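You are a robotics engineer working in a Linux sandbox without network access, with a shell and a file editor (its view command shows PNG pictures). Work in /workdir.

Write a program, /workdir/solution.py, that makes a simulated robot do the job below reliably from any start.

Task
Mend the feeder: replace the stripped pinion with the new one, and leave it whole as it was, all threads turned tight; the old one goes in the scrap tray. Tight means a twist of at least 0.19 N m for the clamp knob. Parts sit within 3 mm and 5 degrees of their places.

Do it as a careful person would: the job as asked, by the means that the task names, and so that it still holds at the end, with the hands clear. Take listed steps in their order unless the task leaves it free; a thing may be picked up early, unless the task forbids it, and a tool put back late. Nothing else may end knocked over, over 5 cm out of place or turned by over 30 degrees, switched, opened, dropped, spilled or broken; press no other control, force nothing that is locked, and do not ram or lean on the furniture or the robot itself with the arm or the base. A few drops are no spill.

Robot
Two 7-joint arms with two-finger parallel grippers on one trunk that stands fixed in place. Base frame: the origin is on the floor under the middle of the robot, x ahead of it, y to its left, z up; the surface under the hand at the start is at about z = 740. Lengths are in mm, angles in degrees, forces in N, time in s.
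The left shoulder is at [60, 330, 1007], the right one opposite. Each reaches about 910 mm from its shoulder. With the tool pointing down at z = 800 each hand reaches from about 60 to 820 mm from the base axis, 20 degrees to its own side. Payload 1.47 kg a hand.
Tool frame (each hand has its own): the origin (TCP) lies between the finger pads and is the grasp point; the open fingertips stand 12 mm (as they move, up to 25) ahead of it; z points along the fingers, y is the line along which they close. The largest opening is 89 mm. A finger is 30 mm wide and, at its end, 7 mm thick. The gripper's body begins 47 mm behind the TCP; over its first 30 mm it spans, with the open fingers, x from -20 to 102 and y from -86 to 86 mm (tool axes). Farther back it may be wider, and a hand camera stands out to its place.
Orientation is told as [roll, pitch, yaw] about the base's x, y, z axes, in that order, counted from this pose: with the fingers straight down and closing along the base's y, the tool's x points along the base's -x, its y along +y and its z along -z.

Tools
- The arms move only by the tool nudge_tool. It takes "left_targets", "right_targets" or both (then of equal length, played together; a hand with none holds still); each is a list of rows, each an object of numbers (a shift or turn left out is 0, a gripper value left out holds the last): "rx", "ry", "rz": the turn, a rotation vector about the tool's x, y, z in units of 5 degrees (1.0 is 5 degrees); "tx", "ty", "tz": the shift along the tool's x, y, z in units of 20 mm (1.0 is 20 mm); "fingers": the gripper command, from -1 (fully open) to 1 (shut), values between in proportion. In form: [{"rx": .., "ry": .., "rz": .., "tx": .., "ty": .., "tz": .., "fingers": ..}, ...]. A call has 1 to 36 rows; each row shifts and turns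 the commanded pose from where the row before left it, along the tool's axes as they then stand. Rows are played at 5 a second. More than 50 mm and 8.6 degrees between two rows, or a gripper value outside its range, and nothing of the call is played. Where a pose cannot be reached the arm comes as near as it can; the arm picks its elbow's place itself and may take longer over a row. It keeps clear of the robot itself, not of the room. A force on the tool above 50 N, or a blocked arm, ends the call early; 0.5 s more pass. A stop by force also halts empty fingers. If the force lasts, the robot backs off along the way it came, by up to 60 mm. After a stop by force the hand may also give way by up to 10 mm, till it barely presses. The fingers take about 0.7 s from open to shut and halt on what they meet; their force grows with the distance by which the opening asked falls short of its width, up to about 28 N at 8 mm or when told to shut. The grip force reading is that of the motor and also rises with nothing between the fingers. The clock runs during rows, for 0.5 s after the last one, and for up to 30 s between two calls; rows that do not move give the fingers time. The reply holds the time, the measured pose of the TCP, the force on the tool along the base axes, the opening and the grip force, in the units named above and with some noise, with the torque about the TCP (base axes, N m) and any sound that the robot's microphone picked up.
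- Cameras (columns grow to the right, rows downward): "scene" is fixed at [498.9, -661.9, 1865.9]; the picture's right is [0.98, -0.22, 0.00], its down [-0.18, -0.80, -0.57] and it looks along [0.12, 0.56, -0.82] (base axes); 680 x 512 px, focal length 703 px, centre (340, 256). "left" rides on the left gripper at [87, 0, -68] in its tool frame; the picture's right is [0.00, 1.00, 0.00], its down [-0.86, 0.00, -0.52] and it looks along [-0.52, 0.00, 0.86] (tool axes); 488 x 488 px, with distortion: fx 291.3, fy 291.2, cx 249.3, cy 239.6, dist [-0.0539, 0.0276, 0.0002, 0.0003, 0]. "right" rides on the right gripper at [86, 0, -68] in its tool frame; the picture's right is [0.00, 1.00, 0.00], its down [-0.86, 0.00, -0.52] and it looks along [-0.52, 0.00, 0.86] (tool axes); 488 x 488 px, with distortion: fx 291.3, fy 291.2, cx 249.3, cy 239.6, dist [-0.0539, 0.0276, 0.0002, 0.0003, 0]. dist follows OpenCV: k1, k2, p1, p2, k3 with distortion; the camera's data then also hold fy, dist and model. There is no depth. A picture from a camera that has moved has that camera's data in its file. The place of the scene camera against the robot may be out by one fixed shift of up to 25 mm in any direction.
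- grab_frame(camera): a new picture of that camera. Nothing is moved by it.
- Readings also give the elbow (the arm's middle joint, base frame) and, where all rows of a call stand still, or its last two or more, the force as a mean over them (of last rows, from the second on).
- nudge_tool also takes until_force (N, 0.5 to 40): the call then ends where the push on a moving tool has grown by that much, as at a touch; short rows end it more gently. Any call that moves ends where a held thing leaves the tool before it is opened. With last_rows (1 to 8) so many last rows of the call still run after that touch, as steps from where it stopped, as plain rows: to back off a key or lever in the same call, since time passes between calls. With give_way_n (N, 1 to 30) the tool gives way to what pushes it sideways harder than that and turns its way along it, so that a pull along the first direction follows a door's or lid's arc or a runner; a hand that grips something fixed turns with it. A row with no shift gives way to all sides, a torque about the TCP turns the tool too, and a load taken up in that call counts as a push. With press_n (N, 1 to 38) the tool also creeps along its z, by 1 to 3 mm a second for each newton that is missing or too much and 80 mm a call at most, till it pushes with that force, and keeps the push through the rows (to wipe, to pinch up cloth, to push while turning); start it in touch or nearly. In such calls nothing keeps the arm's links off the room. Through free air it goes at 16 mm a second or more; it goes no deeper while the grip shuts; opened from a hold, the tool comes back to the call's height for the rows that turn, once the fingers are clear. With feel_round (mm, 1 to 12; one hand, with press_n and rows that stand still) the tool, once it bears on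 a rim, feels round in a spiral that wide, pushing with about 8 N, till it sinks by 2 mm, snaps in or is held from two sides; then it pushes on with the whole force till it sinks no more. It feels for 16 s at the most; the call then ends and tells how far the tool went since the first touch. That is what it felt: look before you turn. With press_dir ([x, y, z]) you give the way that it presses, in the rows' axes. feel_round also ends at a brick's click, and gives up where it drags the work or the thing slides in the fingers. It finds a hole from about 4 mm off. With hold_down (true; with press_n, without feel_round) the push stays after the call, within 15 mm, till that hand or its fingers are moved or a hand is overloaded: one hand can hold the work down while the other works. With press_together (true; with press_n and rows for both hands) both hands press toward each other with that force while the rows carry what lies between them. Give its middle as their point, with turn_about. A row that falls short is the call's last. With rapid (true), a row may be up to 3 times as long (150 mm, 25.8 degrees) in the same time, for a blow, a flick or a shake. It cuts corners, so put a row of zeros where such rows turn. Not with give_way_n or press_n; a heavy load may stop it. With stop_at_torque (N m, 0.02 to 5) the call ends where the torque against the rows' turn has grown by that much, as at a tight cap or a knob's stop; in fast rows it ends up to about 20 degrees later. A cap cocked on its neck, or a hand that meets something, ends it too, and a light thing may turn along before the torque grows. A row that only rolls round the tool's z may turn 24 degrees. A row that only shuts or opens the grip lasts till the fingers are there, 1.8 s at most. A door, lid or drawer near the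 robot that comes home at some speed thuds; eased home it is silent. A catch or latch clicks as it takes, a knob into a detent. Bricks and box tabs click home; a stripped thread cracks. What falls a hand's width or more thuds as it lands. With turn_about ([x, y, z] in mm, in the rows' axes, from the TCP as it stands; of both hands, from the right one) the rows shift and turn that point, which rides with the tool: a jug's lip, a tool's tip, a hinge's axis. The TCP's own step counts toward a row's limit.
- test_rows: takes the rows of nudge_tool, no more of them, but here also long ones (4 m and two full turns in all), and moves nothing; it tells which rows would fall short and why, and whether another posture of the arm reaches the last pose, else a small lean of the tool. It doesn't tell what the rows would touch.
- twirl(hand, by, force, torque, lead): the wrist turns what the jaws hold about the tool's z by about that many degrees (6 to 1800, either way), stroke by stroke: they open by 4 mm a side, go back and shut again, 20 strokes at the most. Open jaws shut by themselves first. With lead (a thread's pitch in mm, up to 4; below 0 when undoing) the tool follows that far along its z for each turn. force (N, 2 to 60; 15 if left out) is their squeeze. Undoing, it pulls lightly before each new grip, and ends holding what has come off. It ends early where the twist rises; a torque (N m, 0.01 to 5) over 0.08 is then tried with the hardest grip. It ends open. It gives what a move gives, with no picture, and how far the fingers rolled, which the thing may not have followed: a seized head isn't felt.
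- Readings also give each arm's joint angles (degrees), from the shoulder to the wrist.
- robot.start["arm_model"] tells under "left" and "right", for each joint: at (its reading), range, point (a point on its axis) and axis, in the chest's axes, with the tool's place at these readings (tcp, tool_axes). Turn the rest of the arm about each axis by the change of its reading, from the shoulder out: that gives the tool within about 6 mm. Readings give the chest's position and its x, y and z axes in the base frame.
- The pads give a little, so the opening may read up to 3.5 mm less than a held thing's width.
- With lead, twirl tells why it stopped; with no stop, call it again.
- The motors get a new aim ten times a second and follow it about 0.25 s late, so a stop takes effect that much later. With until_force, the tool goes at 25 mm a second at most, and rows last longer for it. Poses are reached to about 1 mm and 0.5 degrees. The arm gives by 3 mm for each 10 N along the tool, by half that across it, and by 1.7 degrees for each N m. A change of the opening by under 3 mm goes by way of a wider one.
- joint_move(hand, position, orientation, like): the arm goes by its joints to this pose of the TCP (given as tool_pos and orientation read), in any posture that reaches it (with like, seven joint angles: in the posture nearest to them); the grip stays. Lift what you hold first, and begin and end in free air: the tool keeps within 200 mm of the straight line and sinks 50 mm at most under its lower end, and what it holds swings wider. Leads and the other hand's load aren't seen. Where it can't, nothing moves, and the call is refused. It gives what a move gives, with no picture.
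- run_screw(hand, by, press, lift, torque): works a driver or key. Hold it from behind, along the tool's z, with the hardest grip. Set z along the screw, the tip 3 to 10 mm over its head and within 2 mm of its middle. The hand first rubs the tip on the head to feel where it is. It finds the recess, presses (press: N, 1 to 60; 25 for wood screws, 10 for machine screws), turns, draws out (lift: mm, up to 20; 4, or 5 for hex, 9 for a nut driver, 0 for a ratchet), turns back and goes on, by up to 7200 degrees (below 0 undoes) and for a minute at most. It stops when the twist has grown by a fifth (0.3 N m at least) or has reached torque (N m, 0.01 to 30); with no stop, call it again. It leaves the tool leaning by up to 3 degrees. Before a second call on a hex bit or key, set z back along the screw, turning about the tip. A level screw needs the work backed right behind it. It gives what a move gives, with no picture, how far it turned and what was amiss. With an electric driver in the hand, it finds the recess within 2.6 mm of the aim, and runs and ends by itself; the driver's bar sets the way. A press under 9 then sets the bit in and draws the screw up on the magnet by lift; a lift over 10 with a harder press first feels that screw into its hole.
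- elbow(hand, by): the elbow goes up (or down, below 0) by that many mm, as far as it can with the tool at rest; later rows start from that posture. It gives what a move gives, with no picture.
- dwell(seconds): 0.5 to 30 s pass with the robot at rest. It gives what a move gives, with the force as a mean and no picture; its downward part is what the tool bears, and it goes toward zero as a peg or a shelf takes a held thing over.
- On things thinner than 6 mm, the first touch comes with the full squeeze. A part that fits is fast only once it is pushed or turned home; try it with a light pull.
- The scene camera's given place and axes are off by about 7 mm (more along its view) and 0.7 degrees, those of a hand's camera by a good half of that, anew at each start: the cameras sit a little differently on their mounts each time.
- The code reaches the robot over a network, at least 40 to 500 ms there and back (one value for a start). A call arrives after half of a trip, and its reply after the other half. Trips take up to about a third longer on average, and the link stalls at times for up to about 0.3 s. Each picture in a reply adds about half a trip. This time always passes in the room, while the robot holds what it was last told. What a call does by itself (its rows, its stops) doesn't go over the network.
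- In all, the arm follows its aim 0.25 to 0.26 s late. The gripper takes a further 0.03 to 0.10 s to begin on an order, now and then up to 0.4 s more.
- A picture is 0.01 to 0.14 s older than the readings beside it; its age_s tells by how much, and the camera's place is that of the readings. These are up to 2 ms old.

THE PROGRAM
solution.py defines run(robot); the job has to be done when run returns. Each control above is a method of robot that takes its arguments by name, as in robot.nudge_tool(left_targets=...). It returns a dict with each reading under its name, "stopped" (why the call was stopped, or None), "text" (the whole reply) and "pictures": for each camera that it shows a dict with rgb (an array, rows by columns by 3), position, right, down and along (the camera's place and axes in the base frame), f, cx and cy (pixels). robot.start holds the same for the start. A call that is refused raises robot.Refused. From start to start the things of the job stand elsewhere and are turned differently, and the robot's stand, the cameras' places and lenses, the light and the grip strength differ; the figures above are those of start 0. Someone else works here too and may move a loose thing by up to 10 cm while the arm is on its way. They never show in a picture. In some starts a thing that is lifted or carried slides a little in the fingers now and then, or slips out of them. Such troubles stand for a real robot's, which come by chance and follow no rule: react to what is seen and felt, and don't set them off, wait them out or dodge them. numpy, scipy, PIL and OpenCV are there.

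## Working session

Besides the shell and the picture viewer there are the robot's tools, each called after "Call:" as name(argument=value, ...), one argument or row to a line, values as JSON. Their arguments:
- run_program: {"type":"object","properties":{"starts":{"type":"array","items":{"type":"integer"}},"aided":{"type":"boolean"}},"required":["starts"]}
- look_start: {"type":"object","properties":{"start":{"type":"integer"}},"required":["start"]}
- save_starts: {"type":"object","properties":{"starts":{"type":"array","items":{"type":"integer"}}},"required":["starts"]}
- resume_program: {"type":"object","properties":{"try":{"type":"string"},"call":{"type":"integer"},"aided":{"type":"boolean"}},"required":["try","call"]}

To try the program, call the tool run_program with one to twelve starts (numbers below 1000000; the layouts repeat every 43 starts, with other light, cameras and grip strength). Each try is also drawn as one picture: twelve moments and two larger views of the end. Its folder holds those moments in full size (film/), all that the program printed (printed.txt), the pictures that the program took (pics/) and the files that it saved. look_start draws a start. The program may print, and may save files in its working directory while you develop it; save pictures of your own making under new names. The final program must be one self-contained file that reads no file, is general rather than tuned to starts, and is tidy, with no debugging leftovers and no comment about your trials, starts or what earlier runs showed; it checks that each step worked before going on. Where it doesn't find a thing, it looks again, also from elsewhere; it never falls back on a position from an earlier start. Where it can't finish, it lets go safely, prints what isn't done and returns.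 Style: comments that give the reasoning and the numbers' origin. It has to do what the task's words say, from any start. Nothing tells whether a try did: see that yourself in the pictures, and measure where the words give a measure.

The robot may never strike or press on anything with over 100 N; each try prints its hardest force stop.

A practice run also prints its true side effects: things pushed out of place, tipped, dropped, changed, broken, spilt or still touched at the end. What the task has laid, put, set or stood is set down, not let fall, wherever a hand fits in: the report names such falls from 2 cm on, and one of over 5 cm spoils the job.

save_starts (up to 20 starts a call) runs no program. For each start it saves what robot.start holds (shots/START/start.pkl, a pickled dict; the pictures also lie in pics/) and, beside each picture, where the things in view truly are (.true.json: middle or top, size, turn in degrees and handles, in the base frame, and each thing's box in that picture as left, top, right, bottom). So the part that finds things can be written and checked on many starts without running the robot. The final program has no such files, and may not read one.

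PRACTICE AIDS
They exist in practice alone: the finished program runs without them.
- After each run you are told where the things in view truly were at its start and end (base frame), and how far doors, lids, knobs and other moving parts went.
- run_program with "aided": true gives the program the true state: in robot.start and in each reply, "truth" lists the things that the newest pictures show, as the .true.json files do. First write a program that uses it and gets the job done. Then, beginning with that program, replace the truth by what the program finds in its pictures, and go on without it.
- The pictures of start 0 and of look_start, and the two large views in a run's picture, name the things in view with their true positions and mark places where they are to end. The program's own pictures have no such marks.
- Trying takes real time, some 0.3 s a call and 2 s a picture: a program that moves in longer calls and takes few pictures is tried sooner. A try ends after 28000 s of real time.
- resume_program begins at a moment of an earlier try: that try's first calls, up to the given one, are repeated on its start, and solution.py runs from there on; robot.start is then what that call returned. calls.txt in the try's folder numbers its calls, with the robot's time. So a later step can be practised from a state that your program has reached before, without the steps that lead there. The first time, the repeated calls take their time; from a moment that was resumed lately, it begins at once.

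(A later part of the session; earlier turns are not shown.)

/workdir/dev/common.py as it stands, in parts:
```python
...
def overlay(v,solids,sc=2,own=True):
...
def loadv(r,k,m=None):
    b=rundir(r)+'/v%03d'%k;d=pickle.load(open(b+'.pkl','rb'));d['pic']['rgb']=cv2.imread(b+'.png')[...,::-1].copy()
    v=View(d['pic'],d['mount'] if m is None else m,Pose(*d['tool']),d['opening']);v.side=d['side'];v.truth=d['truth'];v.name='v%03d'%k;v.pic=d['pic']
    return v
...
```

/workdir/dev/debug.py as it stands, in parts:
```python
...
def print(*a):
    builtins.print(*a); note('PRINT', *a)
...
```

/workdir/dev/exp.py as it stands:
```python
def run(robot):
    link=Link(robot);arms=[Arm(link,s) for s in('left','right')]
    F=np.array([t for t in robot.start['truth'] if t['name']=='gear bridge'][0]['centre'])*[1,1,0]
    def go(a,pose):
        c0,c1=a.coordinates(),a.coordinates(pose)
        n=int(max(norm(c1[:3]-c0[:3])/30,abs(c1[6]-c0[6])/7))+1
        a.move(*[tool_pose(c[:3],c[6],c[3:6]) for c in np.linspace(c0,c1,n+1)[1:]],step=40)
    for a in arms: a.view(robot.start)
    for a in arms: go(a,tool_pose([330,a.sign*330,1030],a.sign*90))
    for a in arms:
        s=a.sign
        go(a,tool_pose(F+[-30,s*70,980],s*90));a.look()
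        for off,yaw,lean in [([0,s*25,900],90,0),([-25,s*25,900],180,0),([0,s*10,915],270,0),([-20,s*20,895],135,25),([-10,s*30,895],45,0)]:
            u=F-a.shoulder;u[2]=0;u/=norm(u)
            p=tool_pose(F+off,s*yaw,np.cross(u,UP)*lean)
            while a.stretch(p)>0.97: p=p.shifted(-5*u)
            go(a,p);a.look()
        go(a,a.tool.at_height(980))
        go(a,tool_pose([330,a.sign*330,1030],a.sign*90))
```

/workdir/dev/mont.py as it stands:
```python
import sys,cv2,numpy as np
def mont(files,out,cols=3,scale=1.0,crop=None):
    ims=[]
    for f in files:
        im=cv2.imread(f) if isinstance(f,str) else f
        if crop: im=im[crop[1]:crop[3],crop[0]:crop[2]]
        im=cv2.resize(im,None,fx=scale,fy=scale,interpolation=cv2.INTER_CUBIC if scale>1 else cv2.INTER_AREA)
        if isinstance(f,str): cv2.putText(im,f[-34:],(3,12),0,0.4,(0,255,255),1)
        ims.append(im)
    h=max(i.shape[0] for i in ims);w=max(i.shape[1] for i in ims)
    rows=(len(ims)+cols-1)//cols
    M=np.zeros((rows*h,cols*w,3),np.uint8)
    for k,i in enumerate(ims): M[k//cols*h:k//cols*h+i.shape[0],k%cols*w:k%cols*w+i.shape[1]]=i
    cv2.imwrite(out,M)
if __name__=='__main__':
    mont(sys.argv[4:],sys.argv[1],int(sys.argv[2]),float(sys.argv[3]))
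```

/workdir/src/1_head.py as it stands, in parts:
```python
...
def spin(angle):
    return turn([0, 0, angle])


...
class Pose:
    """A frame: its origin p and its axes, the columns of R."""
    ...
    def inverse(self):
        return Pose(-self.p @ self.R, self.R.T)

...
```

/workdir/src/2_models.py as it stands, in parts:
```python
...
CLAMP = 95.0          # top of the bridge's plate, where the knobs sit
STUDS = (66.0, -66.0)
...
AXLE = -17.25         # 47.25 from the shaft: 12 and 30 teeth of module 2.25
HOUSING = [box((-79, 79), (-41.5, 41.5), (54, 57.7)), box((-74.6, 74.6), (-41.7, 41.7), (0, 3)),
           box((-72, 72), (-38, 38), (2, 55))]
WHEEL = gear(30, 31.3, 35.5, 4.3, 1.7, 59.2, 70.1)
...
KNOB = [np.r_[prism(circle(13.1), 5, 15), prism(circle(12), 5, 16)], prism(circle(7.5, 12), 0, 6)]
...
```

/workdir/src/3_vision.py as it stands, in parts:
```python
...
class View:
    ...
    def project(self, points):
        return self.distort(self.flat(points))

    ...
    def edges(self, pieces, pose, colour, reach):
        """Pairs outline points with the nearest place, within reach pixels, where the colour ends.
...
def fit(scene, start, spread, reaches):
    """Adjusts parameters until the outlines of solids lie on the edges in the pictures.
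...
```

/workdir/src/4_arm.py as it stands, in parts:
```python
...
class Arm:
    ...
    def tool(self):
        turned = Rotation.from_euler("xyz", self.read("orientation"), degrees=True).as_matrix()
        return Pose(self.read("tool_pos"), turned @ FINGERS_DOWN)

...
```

```bash
cd /workdir/dev; sed -i "s|def rundir(r): .*|def rundir(r): return glob.glob('/workdir/runs/%03d_*'%r)[0] if isinstance(r,int) else '/workdir/runs/%03d_start%d'%r|" common.py
cat > t5.py <<'E'
from common import *
import time
ims=[]
for s in [5,7,14,20,30,9]:
  for k0 in (2,8):
    out=''
    for mode in ('pic','tool'):
        m=np.zeros(6);V=[loadv((10,s),k,m) for k in range(k0,k0+6)]
        rel=[v.tool.inverse()@v.nominal for v in V]
        if mode=='tool':
            for v in V: v.nominal=v.tool@rel[0]
        else:
            mp=np.mean([r.p for r in rel],0);out+='relsd %s '%np.std([r.p for r in rel],0)
        T=np.array([t for t in V[1].truth if t['name']=='gear bridge'][0]['centre'])-[0,0,96]
        def scene(x):
            m[:]=x[:6];F=Pose(x[6:9],spin(x[9]));o=[]
            for v in V:
                o+=[(v,HOUSING,F,'green')]+[(v,KNOB[:1],F@Pose([a,0,CLAMP]),'black') for a in STUDS]+[(v,WHEEL,F@Pose([AXLE,0,0],spin(x[10])),'brass')]
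            return o
        t=time.time()
        x,sh=fit(scene,np.r_[np.zeros(6),T,90,6],[5,5,5,1,1,1,20,20,3,5,5],(16,8,4,2,2));scene(x)
        e=np.concatenate([((v.project(p(pts))-px)*n).sum(1) for v,pc,p,c in scene(x) for pts,n,px,_ in [v.edges(pc,p,c,2)]])
        out+=f'| {mode} {x[6:9]-T} {x[9]-90:.2f} res {np.median(abs(e-np.median(e))):.3f} {np.median(e):.2f} '
    print(s,V[0].side[0],out,m,sh.reshape(6,4).mean(0))
    if k0==2 or s in(20,9): ims.append(overlay(V[0],[q[1:3] for q in scene(x) if q[0] is V[0]],1))
mont(ims,'m1.png',4)
E
python3 t5.py
```

```text
5 l relsd [0.54 0.49 0.21] | pic [ 0.13 -0.32  0.91] 0.05 res 0.294 -0.06 | tool [-0.07  0.41  0.27] -0.14 res 0.311 -0.12  [-3.6   2.53  4.58  0.48 -0.44  0.17] [0.72 0.78 0.66 0.48]
5 r relsd [0.24 0.22 0.11] | pic [-0.23  0.02  0.1 ] -0.11 res 0.293 -0.08 | tool [-0.06  0.21  0.16] 0.12 res 0.327 -0.09  [ 0.51 -0.03  0.74  0.34  0.36  0.24] [0.72 0.66 0.83 0.43]
7 l relsd [0.54 0.66 0.15] | pic [-1.24  0.48  1.04] -0.15 res 0.363 -0.14 | tool [-0.01  0.39  0.63] -0.03 res 0.359 -0.13  [ 0.84  1.93  0.99 -0.11 -1.06 -0.27] [0.76 0.72 0.62 0.44]
7 r relsd [0.26 0.2  0.11] | pic [-0.2  0.6  0.7] -0.29 res 0.309 -0.19 | tool [ 0.03  0.29 -0.18] 0.09 res 0.314 -0.20  [ 1.27  1.81  2.1  -0.5   0.11  0.13] [0.78 0.58 0.7  0.4 ]
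14 l relsd [0.59 0.47 0.16] | pic [-0.18 -0.34  0.95] 0.00 res 0.335 -0.16 | tool [-0.17  0.47  0.11] -0.24 res 0.337 -0.20  [ 4.55  2.33  0.11  0.09 -0.3   0.1 ] [0.71 0.73 0.6  0.4 ]
14 r relsd [0.2  0.27 0.21] | pic [-0.44 -0.08  0.41] -0.15 res 0.385 -0.14 | tool [-0.18  0.17  0.42] 0.01 res 0.345 -0.09  [ 1.31 -0.68 -3.76 -0.26 -0.14  0.73] [0.76 0.59 0.79 0.44]
20 l relsd [0.62 0.57 0.12] | pic [-0.08  1.16  0.97] 0.14 res 0.331 -0.21 | tool [-0.02  0.41  0.42] -0.02 res 0.302 -0.14  [  3.33   0.49 -10.44   0.09   0.54   0.28] [0.78 0.77 0.63 0.47]
20 r relsd [0.27 0.25 0.15] | pic [0.59 0.27 0.74] -0.05 res 0.299 -0.17 | tool [ 0.06  0.15 -0.2 ] 0.12 res 0.291 -0.13  [-0.81 -4.86 -5.05 -0.03  0.14 -0.31] [0.74 0.72 0.82 0.43]
30 l relsd [0.67 0.64 0.22] | pic [-0.7  -0.41  1.09] -0.10 res 0.314 -0.10 | tool [0.02 0.48 0.09] 0.20 res 0.346 -0.22  [ 0.01 -0.06  2.54  0.26  0.26 -0.45] [0.74 0.8  0.65 0.42]
30 r relsd [0.29 0.38 0.13] | pic [-0.85  0.3   0.78] -0.13 res 0.312 -0.15 | tool [-0.02  0.06  0.22] -0.21 res 0.313 -0.21  [-1.63  0.85 -6.27  0.12  0.18  0.12] [0.75 0.7  0.81 0.42]
9 l relsd [0.77 0.68 0.13] | pic [1.02 0.86 0.87] -0.23 res 0.321 -0.17 | tool [-0.01  0.29  0.16] -0.11 res 0.328 -0.18  [-1.44 -1.5   1.8   0.28  0.22 -0.14] [0.75 0.61 0.49 0.43]
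9 r relsd [0.34 0.25 0.2 ] | pic [ 0.54 -0.23  0.37] -0.19 res 0.295 -0.13 | tool [ 0.13  0.04 -0.55] -0.10 res 0.342 -0.15  [ 2.55 -6.5   5.83 -0.24  0.21  0.15] [0.7  0.6  0.72 0.43]
```

View /workdir/dev/m1.png

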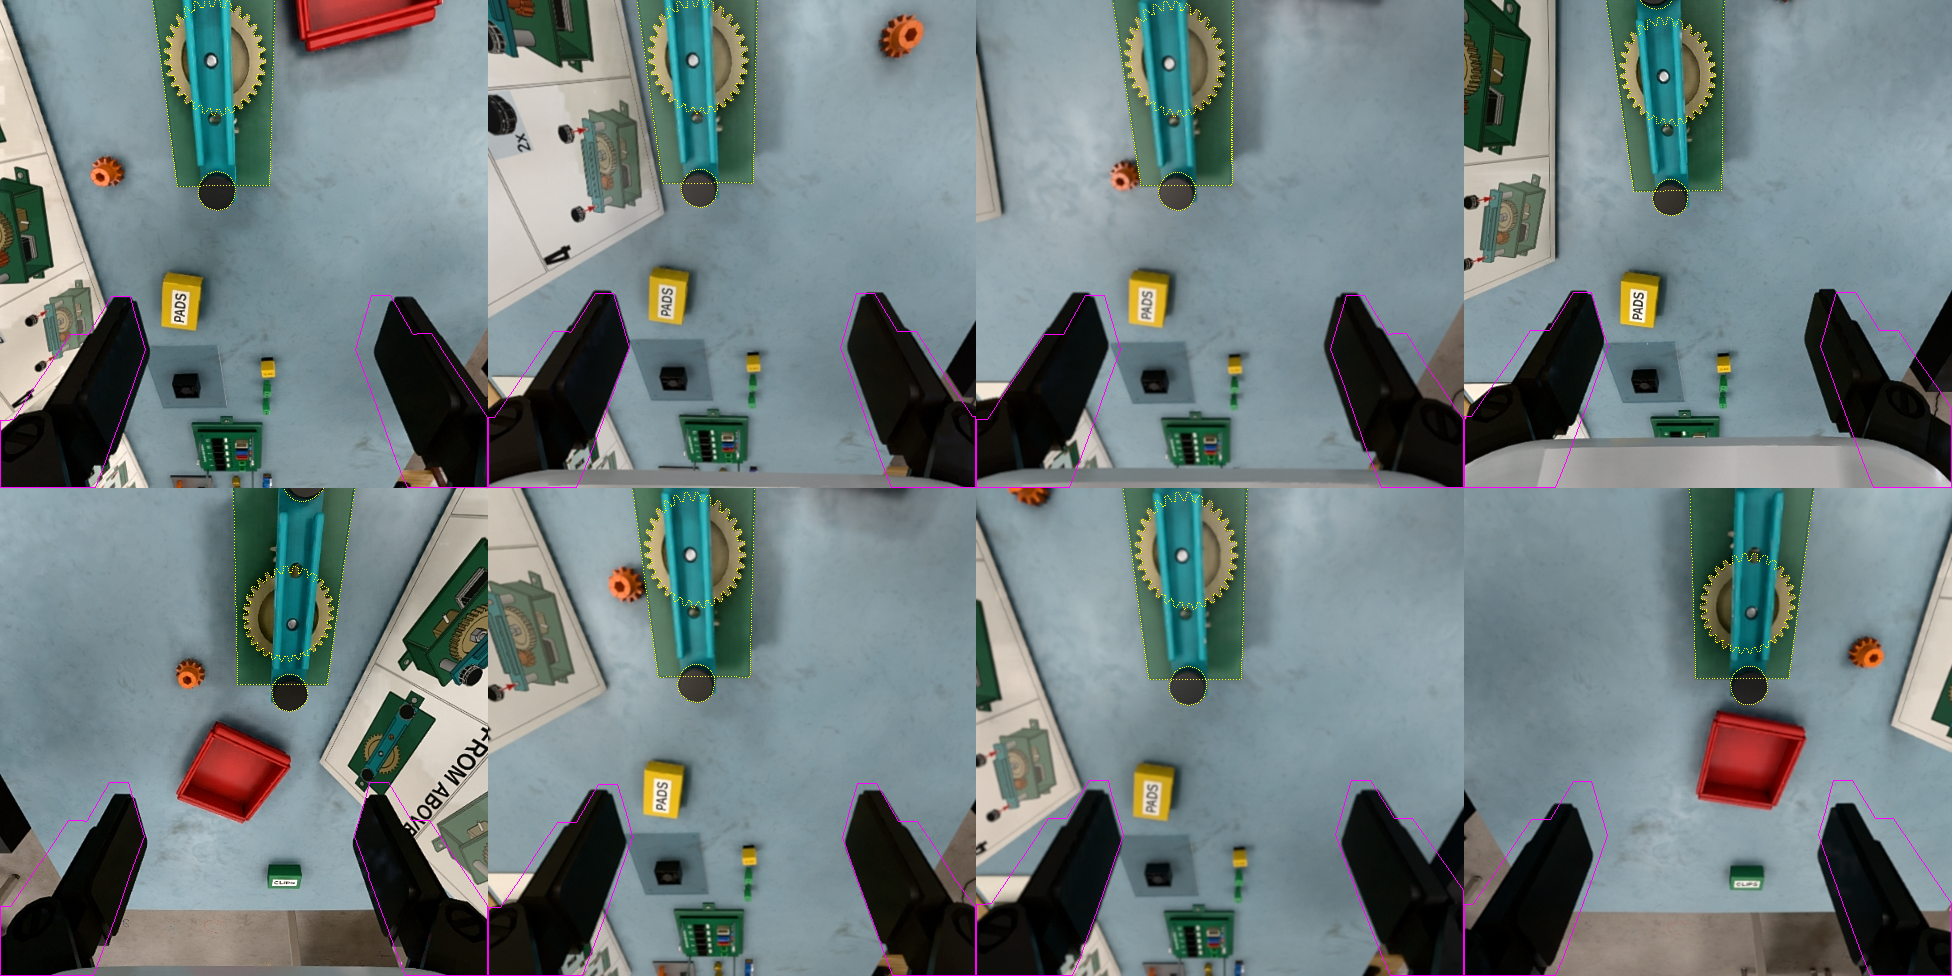

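```bash
cd /workdir && ls -la . src dev runs && cat src/1_head.py src/2_models.py
```

```text
.:
total 60
drwxr-xr-x  9 agent agent  4096 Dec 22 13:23 .
drwxr-xr-x 22 root  root   4096 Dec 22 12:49 ..
drwxr-xr-x  2 agent agent  4096 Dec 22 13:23 __pycache__
drwxr-xr-x  2 agent agent  4096 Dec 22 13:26 dev
drwxr-xr-x  2 agent agent  4096 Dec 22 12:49 pics
drwxr-xr-x 14 agent agent  4096 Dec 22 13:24 runs
drwxr-xr-x 45 agent agent  4096 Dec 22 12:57 shots
-rw-r--r--  1 agent agent 22967 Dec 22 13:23 solution.py
drwxr-xr-x  2 agent agent  4096 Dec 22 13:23 src
drwxr-xr-x  3 agent agent  4096 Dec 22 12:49 start0

dev:
total 5620
drwxr-xr-x 2 agent agent    4096 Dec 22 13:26 .
drwxr-xr-x 9 agent agent    4096 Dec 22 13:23 ..
-rw-r--r-- 1 agent agent    1759 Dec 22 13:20 ba.py
-rw-r--r-- 1 agent agent      91 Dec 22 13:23 build.sh
-rw-r--r-- 1 agent agent     667 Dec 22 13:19 col.py
-rw-r--r-- 1 agent agent    1576 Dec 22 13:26 common.py
-rw-r--r-- 1 agent agent    2553 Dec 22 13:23 debug.py
-rw-r--r-- 1 agent agent    1025 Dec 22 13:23 exp.py
-rw-r--r-- 1 agent agent     599 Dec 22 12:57 lay.py
-rw-r--r-- 1 agent agent    3856 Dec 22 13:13 lib0.py
-rw-r--r-- 1 agent agent 2665252 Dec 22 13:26 m1.png
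-rw-r--r-- 1 agent agent 3013668 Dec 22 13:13 m2.png
-rw-r--r-- 1 agent agent     457 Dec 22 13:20 mnt.py
-rw-r--r-- 1 agent agent     786 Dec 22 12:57 mont.py
-rw-r--r-- 1 agent agent     935 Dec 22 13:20 rect.py
-rw-r--r-- 1 agent agent     866 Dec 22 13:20 t1.py
-rw-r--r-- 1 agent agent    3819 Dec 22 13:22 t2.py
-rw-r--r-- 1 agent agent     373 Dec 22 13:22 t3.py
-rw-r--r-- 1 agent agent     936 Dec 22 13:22 t4.py
-rw-r--r-- 1 agent agent    1326 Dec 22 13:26 t5.py

runs:
total 56
drwxr-xr-x 14 agent agent 4096 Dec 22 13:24 .
drwxr-xr-x  9 agent agent 4096 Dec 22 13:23 ..
drwxr-xr-x  4 agent agent 4096 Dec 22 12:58 004_start0
drwxr-xr-x  4 agent agent 4096 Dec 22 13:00 005_start0
drwxr-xr-x  4 agent agent 4096 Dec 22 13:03 006_start0
drwxr-xr-x  4 agent agent 4096 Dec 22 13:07 007_start0
drwxr-xr-x  4 agent agent 4096 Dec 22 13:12 008_start0
drwxr-xr-x  4 agent agent 4096 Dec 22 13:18 009_start0
drwxr-xr-x  4 agent agent 4096 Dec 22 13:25 010_start14
drwxr-xr-x  4 agent agent 4096 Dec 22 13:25 010_start20
drwxr-xr-x  4 agent agent 4096 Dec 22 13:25 010_start30
drwxr-xr-x  4 agent agent 4096 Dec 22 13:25 010_start5
drwxr-xr-x  4 agent agent 4096 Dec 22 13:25 010_start7
drwxr-xr-x  4 agent agent 4096 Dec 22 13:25 010_start9

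src:
total 36
drwxr-xr-x 2 agent agent 4096 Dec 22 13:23 .
drwxr-xr-x 9 agent agent 4096 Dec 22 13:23 ..
-rw-r--r-- 1 agent agent 2770 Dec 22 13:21 1_head.py
-rw-r--r-- 1 agent agent 3003 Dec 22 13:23 2_models.py
-rw-r--r-- 1 agent agent 8767 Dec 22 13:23 3_vision.py
-rw-r--r-- 1 agent agent 4849 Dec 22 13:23 4_arm.py
"""Mend the feeder: knobs off, bridge off, pinion changed, bridge on, knobs tight.

Lengths are in mm, angles in degrees, forces in N.  Sizes of the parts were
measured in rectified close-ups; sizes of the robot come from its description.
Everything is located by fitting solid models to outlines in the hand cameras.
"""
import itertools

import cv2
import numpy as np
from scipy.optimize import least_squares
from scipy.spatial.transform import Rotation

BENCH = 740.0
UP = np.array([0.0, 0.0, 1.0])


class Trouble(Exception):
    """A step did not work."""


class Lost(Trouble):
    """The part is no longer held as it was taken."""


# ---------------------------------------------------------------- geometry

def turn(vector):
    """Rotation matrix of a rotation vector."""
    return cv2.Rodrigues(np.radians(np.asarray(vector, float)))[0]


def turn_of(matrix):
    return Rotation.from_matrix(matrix).as_rotvec(degrees=True)


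def spin(angle):
    return turn([0, 0, angle])


def wrap(angle, period=360.0):
    return (angle + period / 2) % period - period / 2


def heading(vector):
    return np.degrees(np.arctan2(vector[1], vector[0]))


def norm(vectors):
    return np.linalg.norm(vectors, axis=-1)


class Pose:
    """A frame: its origin p and its axes, the columns of R."""

    def __init__(self, p=(0, 0, 0), R=np.eye(3)):
        self.p, self.R = np.array(p, float), np.array(R, float)

    def __call__(self, points):
        return np.asarray(points, float) @ self.R.T + self.p

    def __matmul__(self, other):
        return Pose(self(other.p), self.R @ other.R)

    def inverse(self):
        return Pose(-self.p @ self.R, self.R.T)

    def shifted(self, by):
        return Pose(self.p + by, self.R)

    def raised(self, by):
        return self.shifted(by * UP)

    def at_height(self, z):
        return self.raised(z - self.p[2])

    @property
    def yaw(self):
        return heading(self.R[:, 0])

    @property
    def tilt(self):
        return np.degrees(np.arccos(np.clip(self.R[2, 2], -1, 1)))


def prism(outline, low, high):
    return np.array([[x, y, z] for z in (low, high) for x, y in outline], float)


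def box(x, y, z):
    return np.array(list(itertools.product(x, y, z)), float)


def circle(radius, count=24):
    angles = np.arange(count) * 2 * np.pi / count
    return radius * np.c_[np.cos(angles), np.sin(angles)]


def gear(teeth, root, tip, root_width, tip_width, low, high):
    """Convex pieces of a spur gear with a tooth along x."""
    tooth = prism([(r, s * w / 2) for r, w in ((root - 0.5, root_width), (tip, tip_width))
                   for s in (-1, 1)], low, high)
    return ([prism(circle(root, 2 * teeth), low, high)]
            + [tooth @ spin(360 * k / teeth).T for k in range(teeth)])


def surface(pieces, spacing=7.0):
    """Points that fill convex pieces, for tests of clearance."""
    points = [np.linspace(a, b, int(norm(b - a) / spacing) + 2)
              for piece in pieces for a, b in itertools.combinations(piece, 2)]
    points = np.concatenate(list(pieces) + points)
    return points[np.unique(np.round(points / spacing), axis=0, return_index=True)[1]]


class Block:
    """An obstacle: the box round some points of a frame."""

    def __init__(self, pose, points):
        low, high = np.min(points, 0), np.max(points, 0)
        self.local, self.half = (pose @ Pose((low + high) / 2)).inverse(), (high - low) / 2

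    def distance(self, points):
        out = abs(self.local(points)) - self.half
        return norm(np.maximum(out, 0)) + np.minimum(out.max(-1), 0)


# ---------------------------------------------------------------- models

TIP = 25.0    # fingertips ahead of the TCP, at openings up to 34 mm


def finger_pieces(opening):
    """Convex pieces of both fingers in the tool frame."""
    tip = np.interp(opening, [34, 45, 60, 89], [TIP, 23.7, 21.3, 12])
    inner = opening / 2
    finger = [box((-15, 15), (inner, inner + 7), (tip - 50, tip)),
              box((-15, 15), (inner, inner + 13), (tip - 50, tip - 18)),
              np.r_[box((-15, 15), (inner + 1, inner + 22), (tip - 44,)),
                    box((-15, 15), (inner + 1, 60 + 0.3 * opening), (-68,))]]
    return finger + [piece * [1, -1, 1] for piece in finger]


# Gripper body, wrist, the box on its back, the camera and its bracket.
HAND = surface([np.r_[box((-21, 21), (-42, 42), (-47,)), box((-42, 42), (-52, 52), (-160,))],
                prism(circle(58, 8), -310, -160), box((-60, -25), (-28, 28), (-145, -82)),
                box((72, 116), (-18, 18), (-105, -57)),
                np.r_[box((75, 100), (-8, 8), (-90,)), box((30, 50), (-8, 8), (-150,))]], 12.0)

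# The feeder's frame lies on the bench under its middle, x from the wheel towards the pinion.
DECK = 58.0           # top of the deck, where the pinion sits
POSTS = 88.0          # shoulders of the posts, where the bridge sits
CLAMP = 95.0          # top of the bridge's plate, where the knobs sit
STUDS = (66.0, -66.0)
SHAFT = 30.0
AXLE = -17.25         # 47.25 from the shaft: 12 and 30 teeth of module 2.25
HOUSING = [box((-79, 79), (-41.5, 41.5), (54, 57.7)), box((-74.6, 74.6), (-41.7, 41.7), (0, 3)),
           box((-72, 72), (-38, 38), (2, 55))]
WHEEL = gear(30, 31.3, 35.5, 4.3, 1.7, 59.2, 70.1)

# The frame of a loose part lies in the middle of its underside.
PINION = gear(12, 11.2, 15.2, 3.5, 1.7, 0, 12) + [prism(circle(9.5), 0, 26)]
KNOB = [np.r_[prism(circle(13.1), 5, 15), prism(circle(12), 5, 16)], prism(circle(7.5, 12), 0, 6)]
BRIDGE = [box((-79, 79), (-13, 13), (0, 7))] + [box((-47.5, 47.5), (9 * s, 13 * s), (0, 16)) for s in (-1, 1)]
TRAY = [box((-55, 55), (-50, 50), (0, 30))]
CARD = box((0, 150), (-210, 210), (0, 305))     # the leaflet and its prop, from its foot
CARD_LEAN = 27.0
```

```bash
cd /workdir && cat src/3_vision.py src/4_arm.py
```

```text
# ---------------------------------------------------------------- pictures

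BENCH_RGB = np.array([130.0, 150.0, 157.0])   # pictures are balanced to make the bench this colour

# Ranges of hue, saturation and value in a balanced picture.
COLOURS = {
    "green": ((115, 168), (0.22, 1), (12, 255)),
    "teal": ((176, 200), (0.48, 1), (35, 400)),
    "orange": ((9, 34), (0.55, 1), (28, 400)),
    "red": ((-25, 7), (0.45, 1), (30, 400)),
    "beige": ((25, 70), (0.10, 0.62), (35, 400)),
    "brass": ((28, 85), (0.15, 1), (18, 400)),
    "paper": ((-25, 110), (0.025, 0.22), (95, 400)),
    "bench": ((150, 250), (0.03, 0.45), (50, 400)),
}


def has_colour(rgb, name):
    hue, sat, value = np.moveaxis(cv2.cvtColor(rgb, cv2.COLOR_RGB2HSV), -1, 0)
    if name == "black":    # glossy black looks dark grey, but never as blue as a shadow on the bench
        return (value < 24) | ((value < 100) & (sat * value < 17) & (rgb[..., 1] - rgb[..., 0] < 7))
    (h0, h1), (s0, s1), (v0, v1) = COLOURS[name]
    return ((hue - h0) % 360 <= h1 - h0) & (sat >= s0) & (sat <= s1) & (value >= v0) & (value <= v1)


def sample(image, pixels):
    """Values of an image at a 2-D array of places; 0 outside it."""
    pixels = np.clip(pixels, -9, 4000).astype(np.float32)
    return cv2.remap(image, pixels, None, cv2.INTER_LINEAR)


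class View:
    """One picture of a hand camera.

    mount is that camera's error on its mount (shift, then turn, in its own
    axes); the array is shared by all its views and corrected in place.
    """

    def __init__(self, picture, mount, tool, opening):
        self.mount, self.tool, self.opening = mount, tool, opening
        u, _, v = np.linalg.svd(np.array([picture[k] for k in ("right", "down", "along")]).T)
        self.nominal = Pose(picture["position"], u @ v)
        self.focal = np.array([picture["f"], picture.get("fy", picture["f"])])
        self.centre = np.array([picture["cx"], picture["cy"]])
        self.dist = np.array(picture.get("dist", np.zeros(5)), float)
        self.rgb = picture["rgb"].astype(np.float32)
        self.shape = self.rgb.shape[:2]
        red, green, blue = self.rgb.reshape(-1, 3).T
        bench = (green > 75) & (red > 0.72 * green) & (red < 0.97 * green) & (blue > 0.92 * green)
        if bench.mean() > 0.05:
            self.rgb *= BENCH_RGB / np.median(self.rgb.reshape(-1, 3)[bench], axis=0)
        self.smooth = cv2.GaussianBlur(self.rgb, (0, 0), 0.8)
        self.own = self.draw([tool(piece) for piece in finger_pieces(opening)])

    def camera(self):
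        return self.nominal @ Pose(self.mount[:3], turn(self.mount[3:]))

    def flat(self, points):
        """Undistorted image coordinates at unit focal length."""
        local = self.camera().inverse()(points)
        return local[..., :2] / np.maximum(local[..., 2:], 5.0)

    def distort(self, flat):
        r2 = np.minimum((flat ** 2).sum(-1, keepdims=True), 2.0)
        k1, k2, p1, p2, k3 = self.dist
        bent = (flat * (1 + r2 * (k1 + r2 * (k2 + r2 * k3)))
                + 2 * flat[..., :1] * flat[..., 1:] * [p1, p2] + (r2 + 2 * flat ** 2) * [p2, p1])
        return bent * self.focal + self.centre

    def project(self, points):
        return self.distort(self.flat(points))

    def on_level(self, pixels, z):
        """Where the rays of these pixels meet the height z."""
        pixels = np.asarray(pixels, float)
        flat = (pixels - self.centre) / self.focal
        for _ in range(5):
            flat = flat + (pixels - self.distort(flat)) / self.focal
        camera = self.camera()
        rays = np.concatenate([flat, np.ones_like(flat[..., :1])], -1) @ camera.R.T
        return camera.p + rays * (z - camera.p[2]) / np.minimum(rays[..., 2:], -1e-3)

    def clear(self, pixels):
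        """Which pixels are in the picture and not behind the hand itself."""
        col, row = np.moveaxis(np.round(pixels).astype(int), -1, 0)
        inside = (col > 1) & (row > 1) & (col < self.shape[1] - 2) & (row < self.shape[0] - 2)
        return inside & ~self.own[row * inside, col * inside]

    def mask(self, colour):
        return has_colour(self.smooth, colour) & ~self.own

    def draw(self, pieces):
        """Mask of the pixels that convex pieces cover."""
        mask = np.zeros(self.shape, np.uint8)
        for piece in pieces:
            hull = cv2.convexHull(self.flat(piece).astype(np.float32))[:, 0]
            share = np.linspace(0, 1, 4, endpoint=False)[:, None]
            rim = hull[:, None] + share * (np.roll(hull, -1, 0) - hull)[:, None]
            pixels = np.clip(self.distort(rim.reshape(-1, 2)), -3000, 3000)
            cv2.fillPoly(mask, [np.round(8 * pixels).astype(np.int32)], 1, shift=3)
        return mask > 0

    def outline(self, pieces, pose):
        """Points of a solid (its own frame) on its outline, and the outward normals in the picture."""
        points, normals, hulls = [], [], []
        for piece in pieces:
            flat = self.flat(pose(piece)) * self.focal
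            order = cv2.convexHull(flat.astype(np.float32), returnPoints=False)[:, 0]
            following = np.roll(order, -1)
            sides = flat[following] - flat[order]
            lengths = norm(sides) + 1e-9
            outward = sides[:, ::-1] * [1, -1] / lengths[:, None]
            ends = np.cumsum(lengths)
            along = np.arange(1.0, ends[-1], max(2.0, ends[-1] / 250))
            side = np.searchsorted(ends, along)
            share = ((ends[side] - along) / lengths[side])[:, None]
            points.append(share * piece[order[side]] + (1 - share) * piece[following[side]])
            normals.append(outward[side])
            hulls.append((outward, (outward * flat[order]).sum(1)))
        points, normals = np.concatenate(points), np.concatenate(normals)
        beside = self.flat(pose(points)) * self.focal + 1.5 * normals
        free = np.all([(beside @ n.T - d).max(1) > 0 for n, d in hulls], axis=0)
        return points[free], normals[free]

    def edges(self, pieces, pose, colour, reach):
        """Pairs outline points with the nearest place, within reach pixels, where the colour ends.

        Gives the points, their normals, those places, and the share of the
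        visible outline that found one.
        """
        points, normals = self.outline(pieces, pose)
        pixels = self.project(pose(points))
        seen = self.clear(pixels) & self.clear(pixels + 4 * normals)
        points, normals, pixels = points[seen], normals[seen], pixels[seen]
        if not len(points):
            return points, normals, pixels, 0.0
        steps = np.arange(-reach - 1.5, reach + 1.6, 0.5)
        hit = has_colour(sample(self.smooth, pixels[:, None] + steps[:, None] * normals[:, None]), colour)
        ends = hit[:, :-5] & hit[:, 2:-3] & ~hit[:, 3:-2] & ~hit[:, 5:]
        offsets = steps[2:-3] + 0.25
        pixels = pixels + offsets[np.argmin(abs(offsets) + 999 * ~ends, 1), None] * normals
        # The true edge is where the colours on both sides mix evenly, whatever the thresholds were.
        steps = np.linspace(-2.5, 2.5, 11)
        for _ in range(2):
            profile = sample(self.rgb, pixels[:, None] + steps[:, None] * normals[:, None])
            contrast = profile[:, 0] - profile[:, -1]
            mix = np.einsum("nkc,nc->nk", profile - profile[:, -1:], contrast) / (norm(contrast) ** 2 + 1)[:, None]
            pixels = pixels + 0.5 * (np.clip(mix, 0, 1).sum(1) - 5.5)[:, None] * normals
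        found = ends.any(1) & (norm(contrast) > 18)
        return points[found], normals[found], pixels[found], found.mean()


def fit(scene, start, spread, reaches):
    """Adjusts parameters until the outlines of solids lie on the edges in the pictures.

    scene(parameters) lists (view, pieces, pose, colour).  spread says how far
    each parameter is expected from start.  Gives the parameters and the share
    of each outline that ends up within about a pixel of an edge.
    """
    start = np.array(start, float)
    values = np.r_[start, 0.0]       # the last one takes up the even swelling of outlines by blur
    for reach in reaches:
        pairs = [view.edges(*solid, reach) for view, *solid in scene(values[:-1])]

        def misfits(v):
            return [((view.project(pose(points)) - pixels) * normals).sum(1) + v[-1]
                    for (view, _, pose, _), (points, normals, pixels, _) in zip(scene(v[:-1]), pairs)]

        values = least_squares(lambda v: np.concatenate(misfits(v) + [(v[:-1] - start) / spread, 6 * v[-1:]]),
                               values, loss="soft_l1", f_scale=reach / 8, max_nfev=12).x
    shares = [pair[3] * np.mean(abs(gap) < 1.2) if len(gap) else 0.0 for gap, pair in zip(misfits(values), pairs)]
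    return values[:-1], np.array(shares)


# ---------------------------------------------------------------- arms

FINGERS_DOWN = np.diag([-1.0, 1.0, -1.0])
WIDE = 89.0
YAWS = np.arange(45, 300, 15)     # of the left hand, within the range of its last joint; the right's are mirrored


def tool_pose(p, yaw, lean=(0, 0, 0)):
    """Fingers down, turned by yaw, then leant about a level axis."""
    return Pose(p, turn(lean) @ spin(yaw) @ FINGERS_DOWN)


def lean_of(axis):
    """The shortest turn from straight up to this axis."""
    side = np.cross(UP, axis)
    return side / (norm(side) + 1e-12) * np.degrees(np.arctan2(norm(side), axis[2]))


class Link:
    """The robot and its latest readings."""

    def __init__(self, robot):
        self.robot, self.readings = robot, robot.start

    def call(self, control, **arguments):
        try:
            reply = getattr(self.robot, control)(**arguments)
        except self.robot.Refused as refusal:
            raise Trouble(f"{control} was refused: {refusal}")
        if "left_tool_pos" in reply:
            self.readings = reply
        return reply


class Arm:
    def __init__(self, link, side):
        self.link, self.side = link, side
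        self.sign = 1 if side == "left" else -1
        start = link.robot.start
        self.shoulder = np.array([60.0, 330.0 * self.sign, start["chest position"][2]])
        self.mount = np.zeros(6)

    def read(self, name):
        return np.array(self.link.readings[f"{self.side}_{name}"], float)

    @property
    def tool(self):
        turned = Rotation.from_euler("xyz", self.read("orientation"), degrees=True).as_matrix()
        return Pose(self.read("tool_pos"), turned @ FINGERS_DOWN)

    @property
    def opening(self):
        return float(self.read("grip_width"))

    def coordinates(self, pose=None):
        """Place, lean and yaw of a pose (or the present one), the yaw wound as the last joint is."""
        middle = self.sign * (175 + (0 if pose else self.read("joint angles")[6]))
        pose = pose or self.tool
        lean = lean_of(-pose.R[:, 2])
        yaw = heading((turn(-lean) @ pose.R @ FINGERS_DOWN)[:, 0])
        return np.r_[pose.p, lean, middle + wrap(yaw - middle)]

    def stretch(self, pose):
        """Distance from shoulder to wrist as a share of the straight arm (298 + 351 mm).

        The wrist lies 247 mm behind the TCP and 76 mm aside, towards the shoulder.
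        """
        x, y, z = pose.inverse()(self.shoulder)
        return np.hypot(np.hypot(x, y) - 76, z + 247) / 649

    def reaches(self, pose):
        return 0.4 < self.stretch(pose) < 0.975 and 38 <= self.sign * self.coordinates(pose)[6] <= 300

    def play(self, rows, **options):
        """Plays rows; tells why they were stopped, if they were."""
        for first in range(0, len(rows), 36):
            reply = self.link.call("nudge_tool", **{f"{self.side}_targets": rows[first:first + 36]}, **options)
            if reply["stopped"]:
                return reply["stopped"]
            if "out of reach" in reply["text"]:
                return "out of reach"
        return None

    def rows(self, poses, step):
        """Rows that lead straight from pose to pose, by at most step mm and 8 degrees each."""
        rows, here = [], self.tool
        for pose in poses:
            change = here.inverse() @ pose
            twist = turn_of(change.R)
            count = int(max(norm(change.p) / step, norm(twist) / 8)) + 1
            for k in range(count):
                values = np.r_[change.p @ turn(twist * k / count) / 20, twist / 5] / count
                rows.append(dict(zip(("tx", "ty", "tz", "rx", "ry", "rz"), values.tolist())))
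            here = pose
        return rows

    def move(self, *poses, step=30.0, **options):
        return self.play(self.rows(poses, step), **options)

    def settle(self, pose, within=0.5):
        """The joints move in jumps of about a millimetre but are read finely: aim again until near."""
        for attempt in range(14):
            here = self.tool
            gap, twist = pose.p - here.p, turn_of(here.R.T @ pose.R)
            if max(norm(gap[:2]), 0.6 * abs(gap[2]), norm(twist)) < within * max(1, attempt / 7):
                break
            self.move(Pose(here.p + 0.6 * gap, here.R @ turn(0.5 * twist)))

    def grip(self, opening):
        self.play([{"fingers": float(1 - 2 * opening / WIDE)}])

    def rest(self, seconds=0.5):
        """Stands still and gives the mean force on the tool."""
        self.link.call("dwell", seconds=seconds)
        return self.read("contact_force")

    def look(self):
        self.rest()      # so that the picture and the readings tell of the same pose
        return self.view(self.link.call("grab_frame", camera=self.side))

    def view(self, reply):
        return View(reply["pictures"][self.side], self.mount, self.tool, self.opening)
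```

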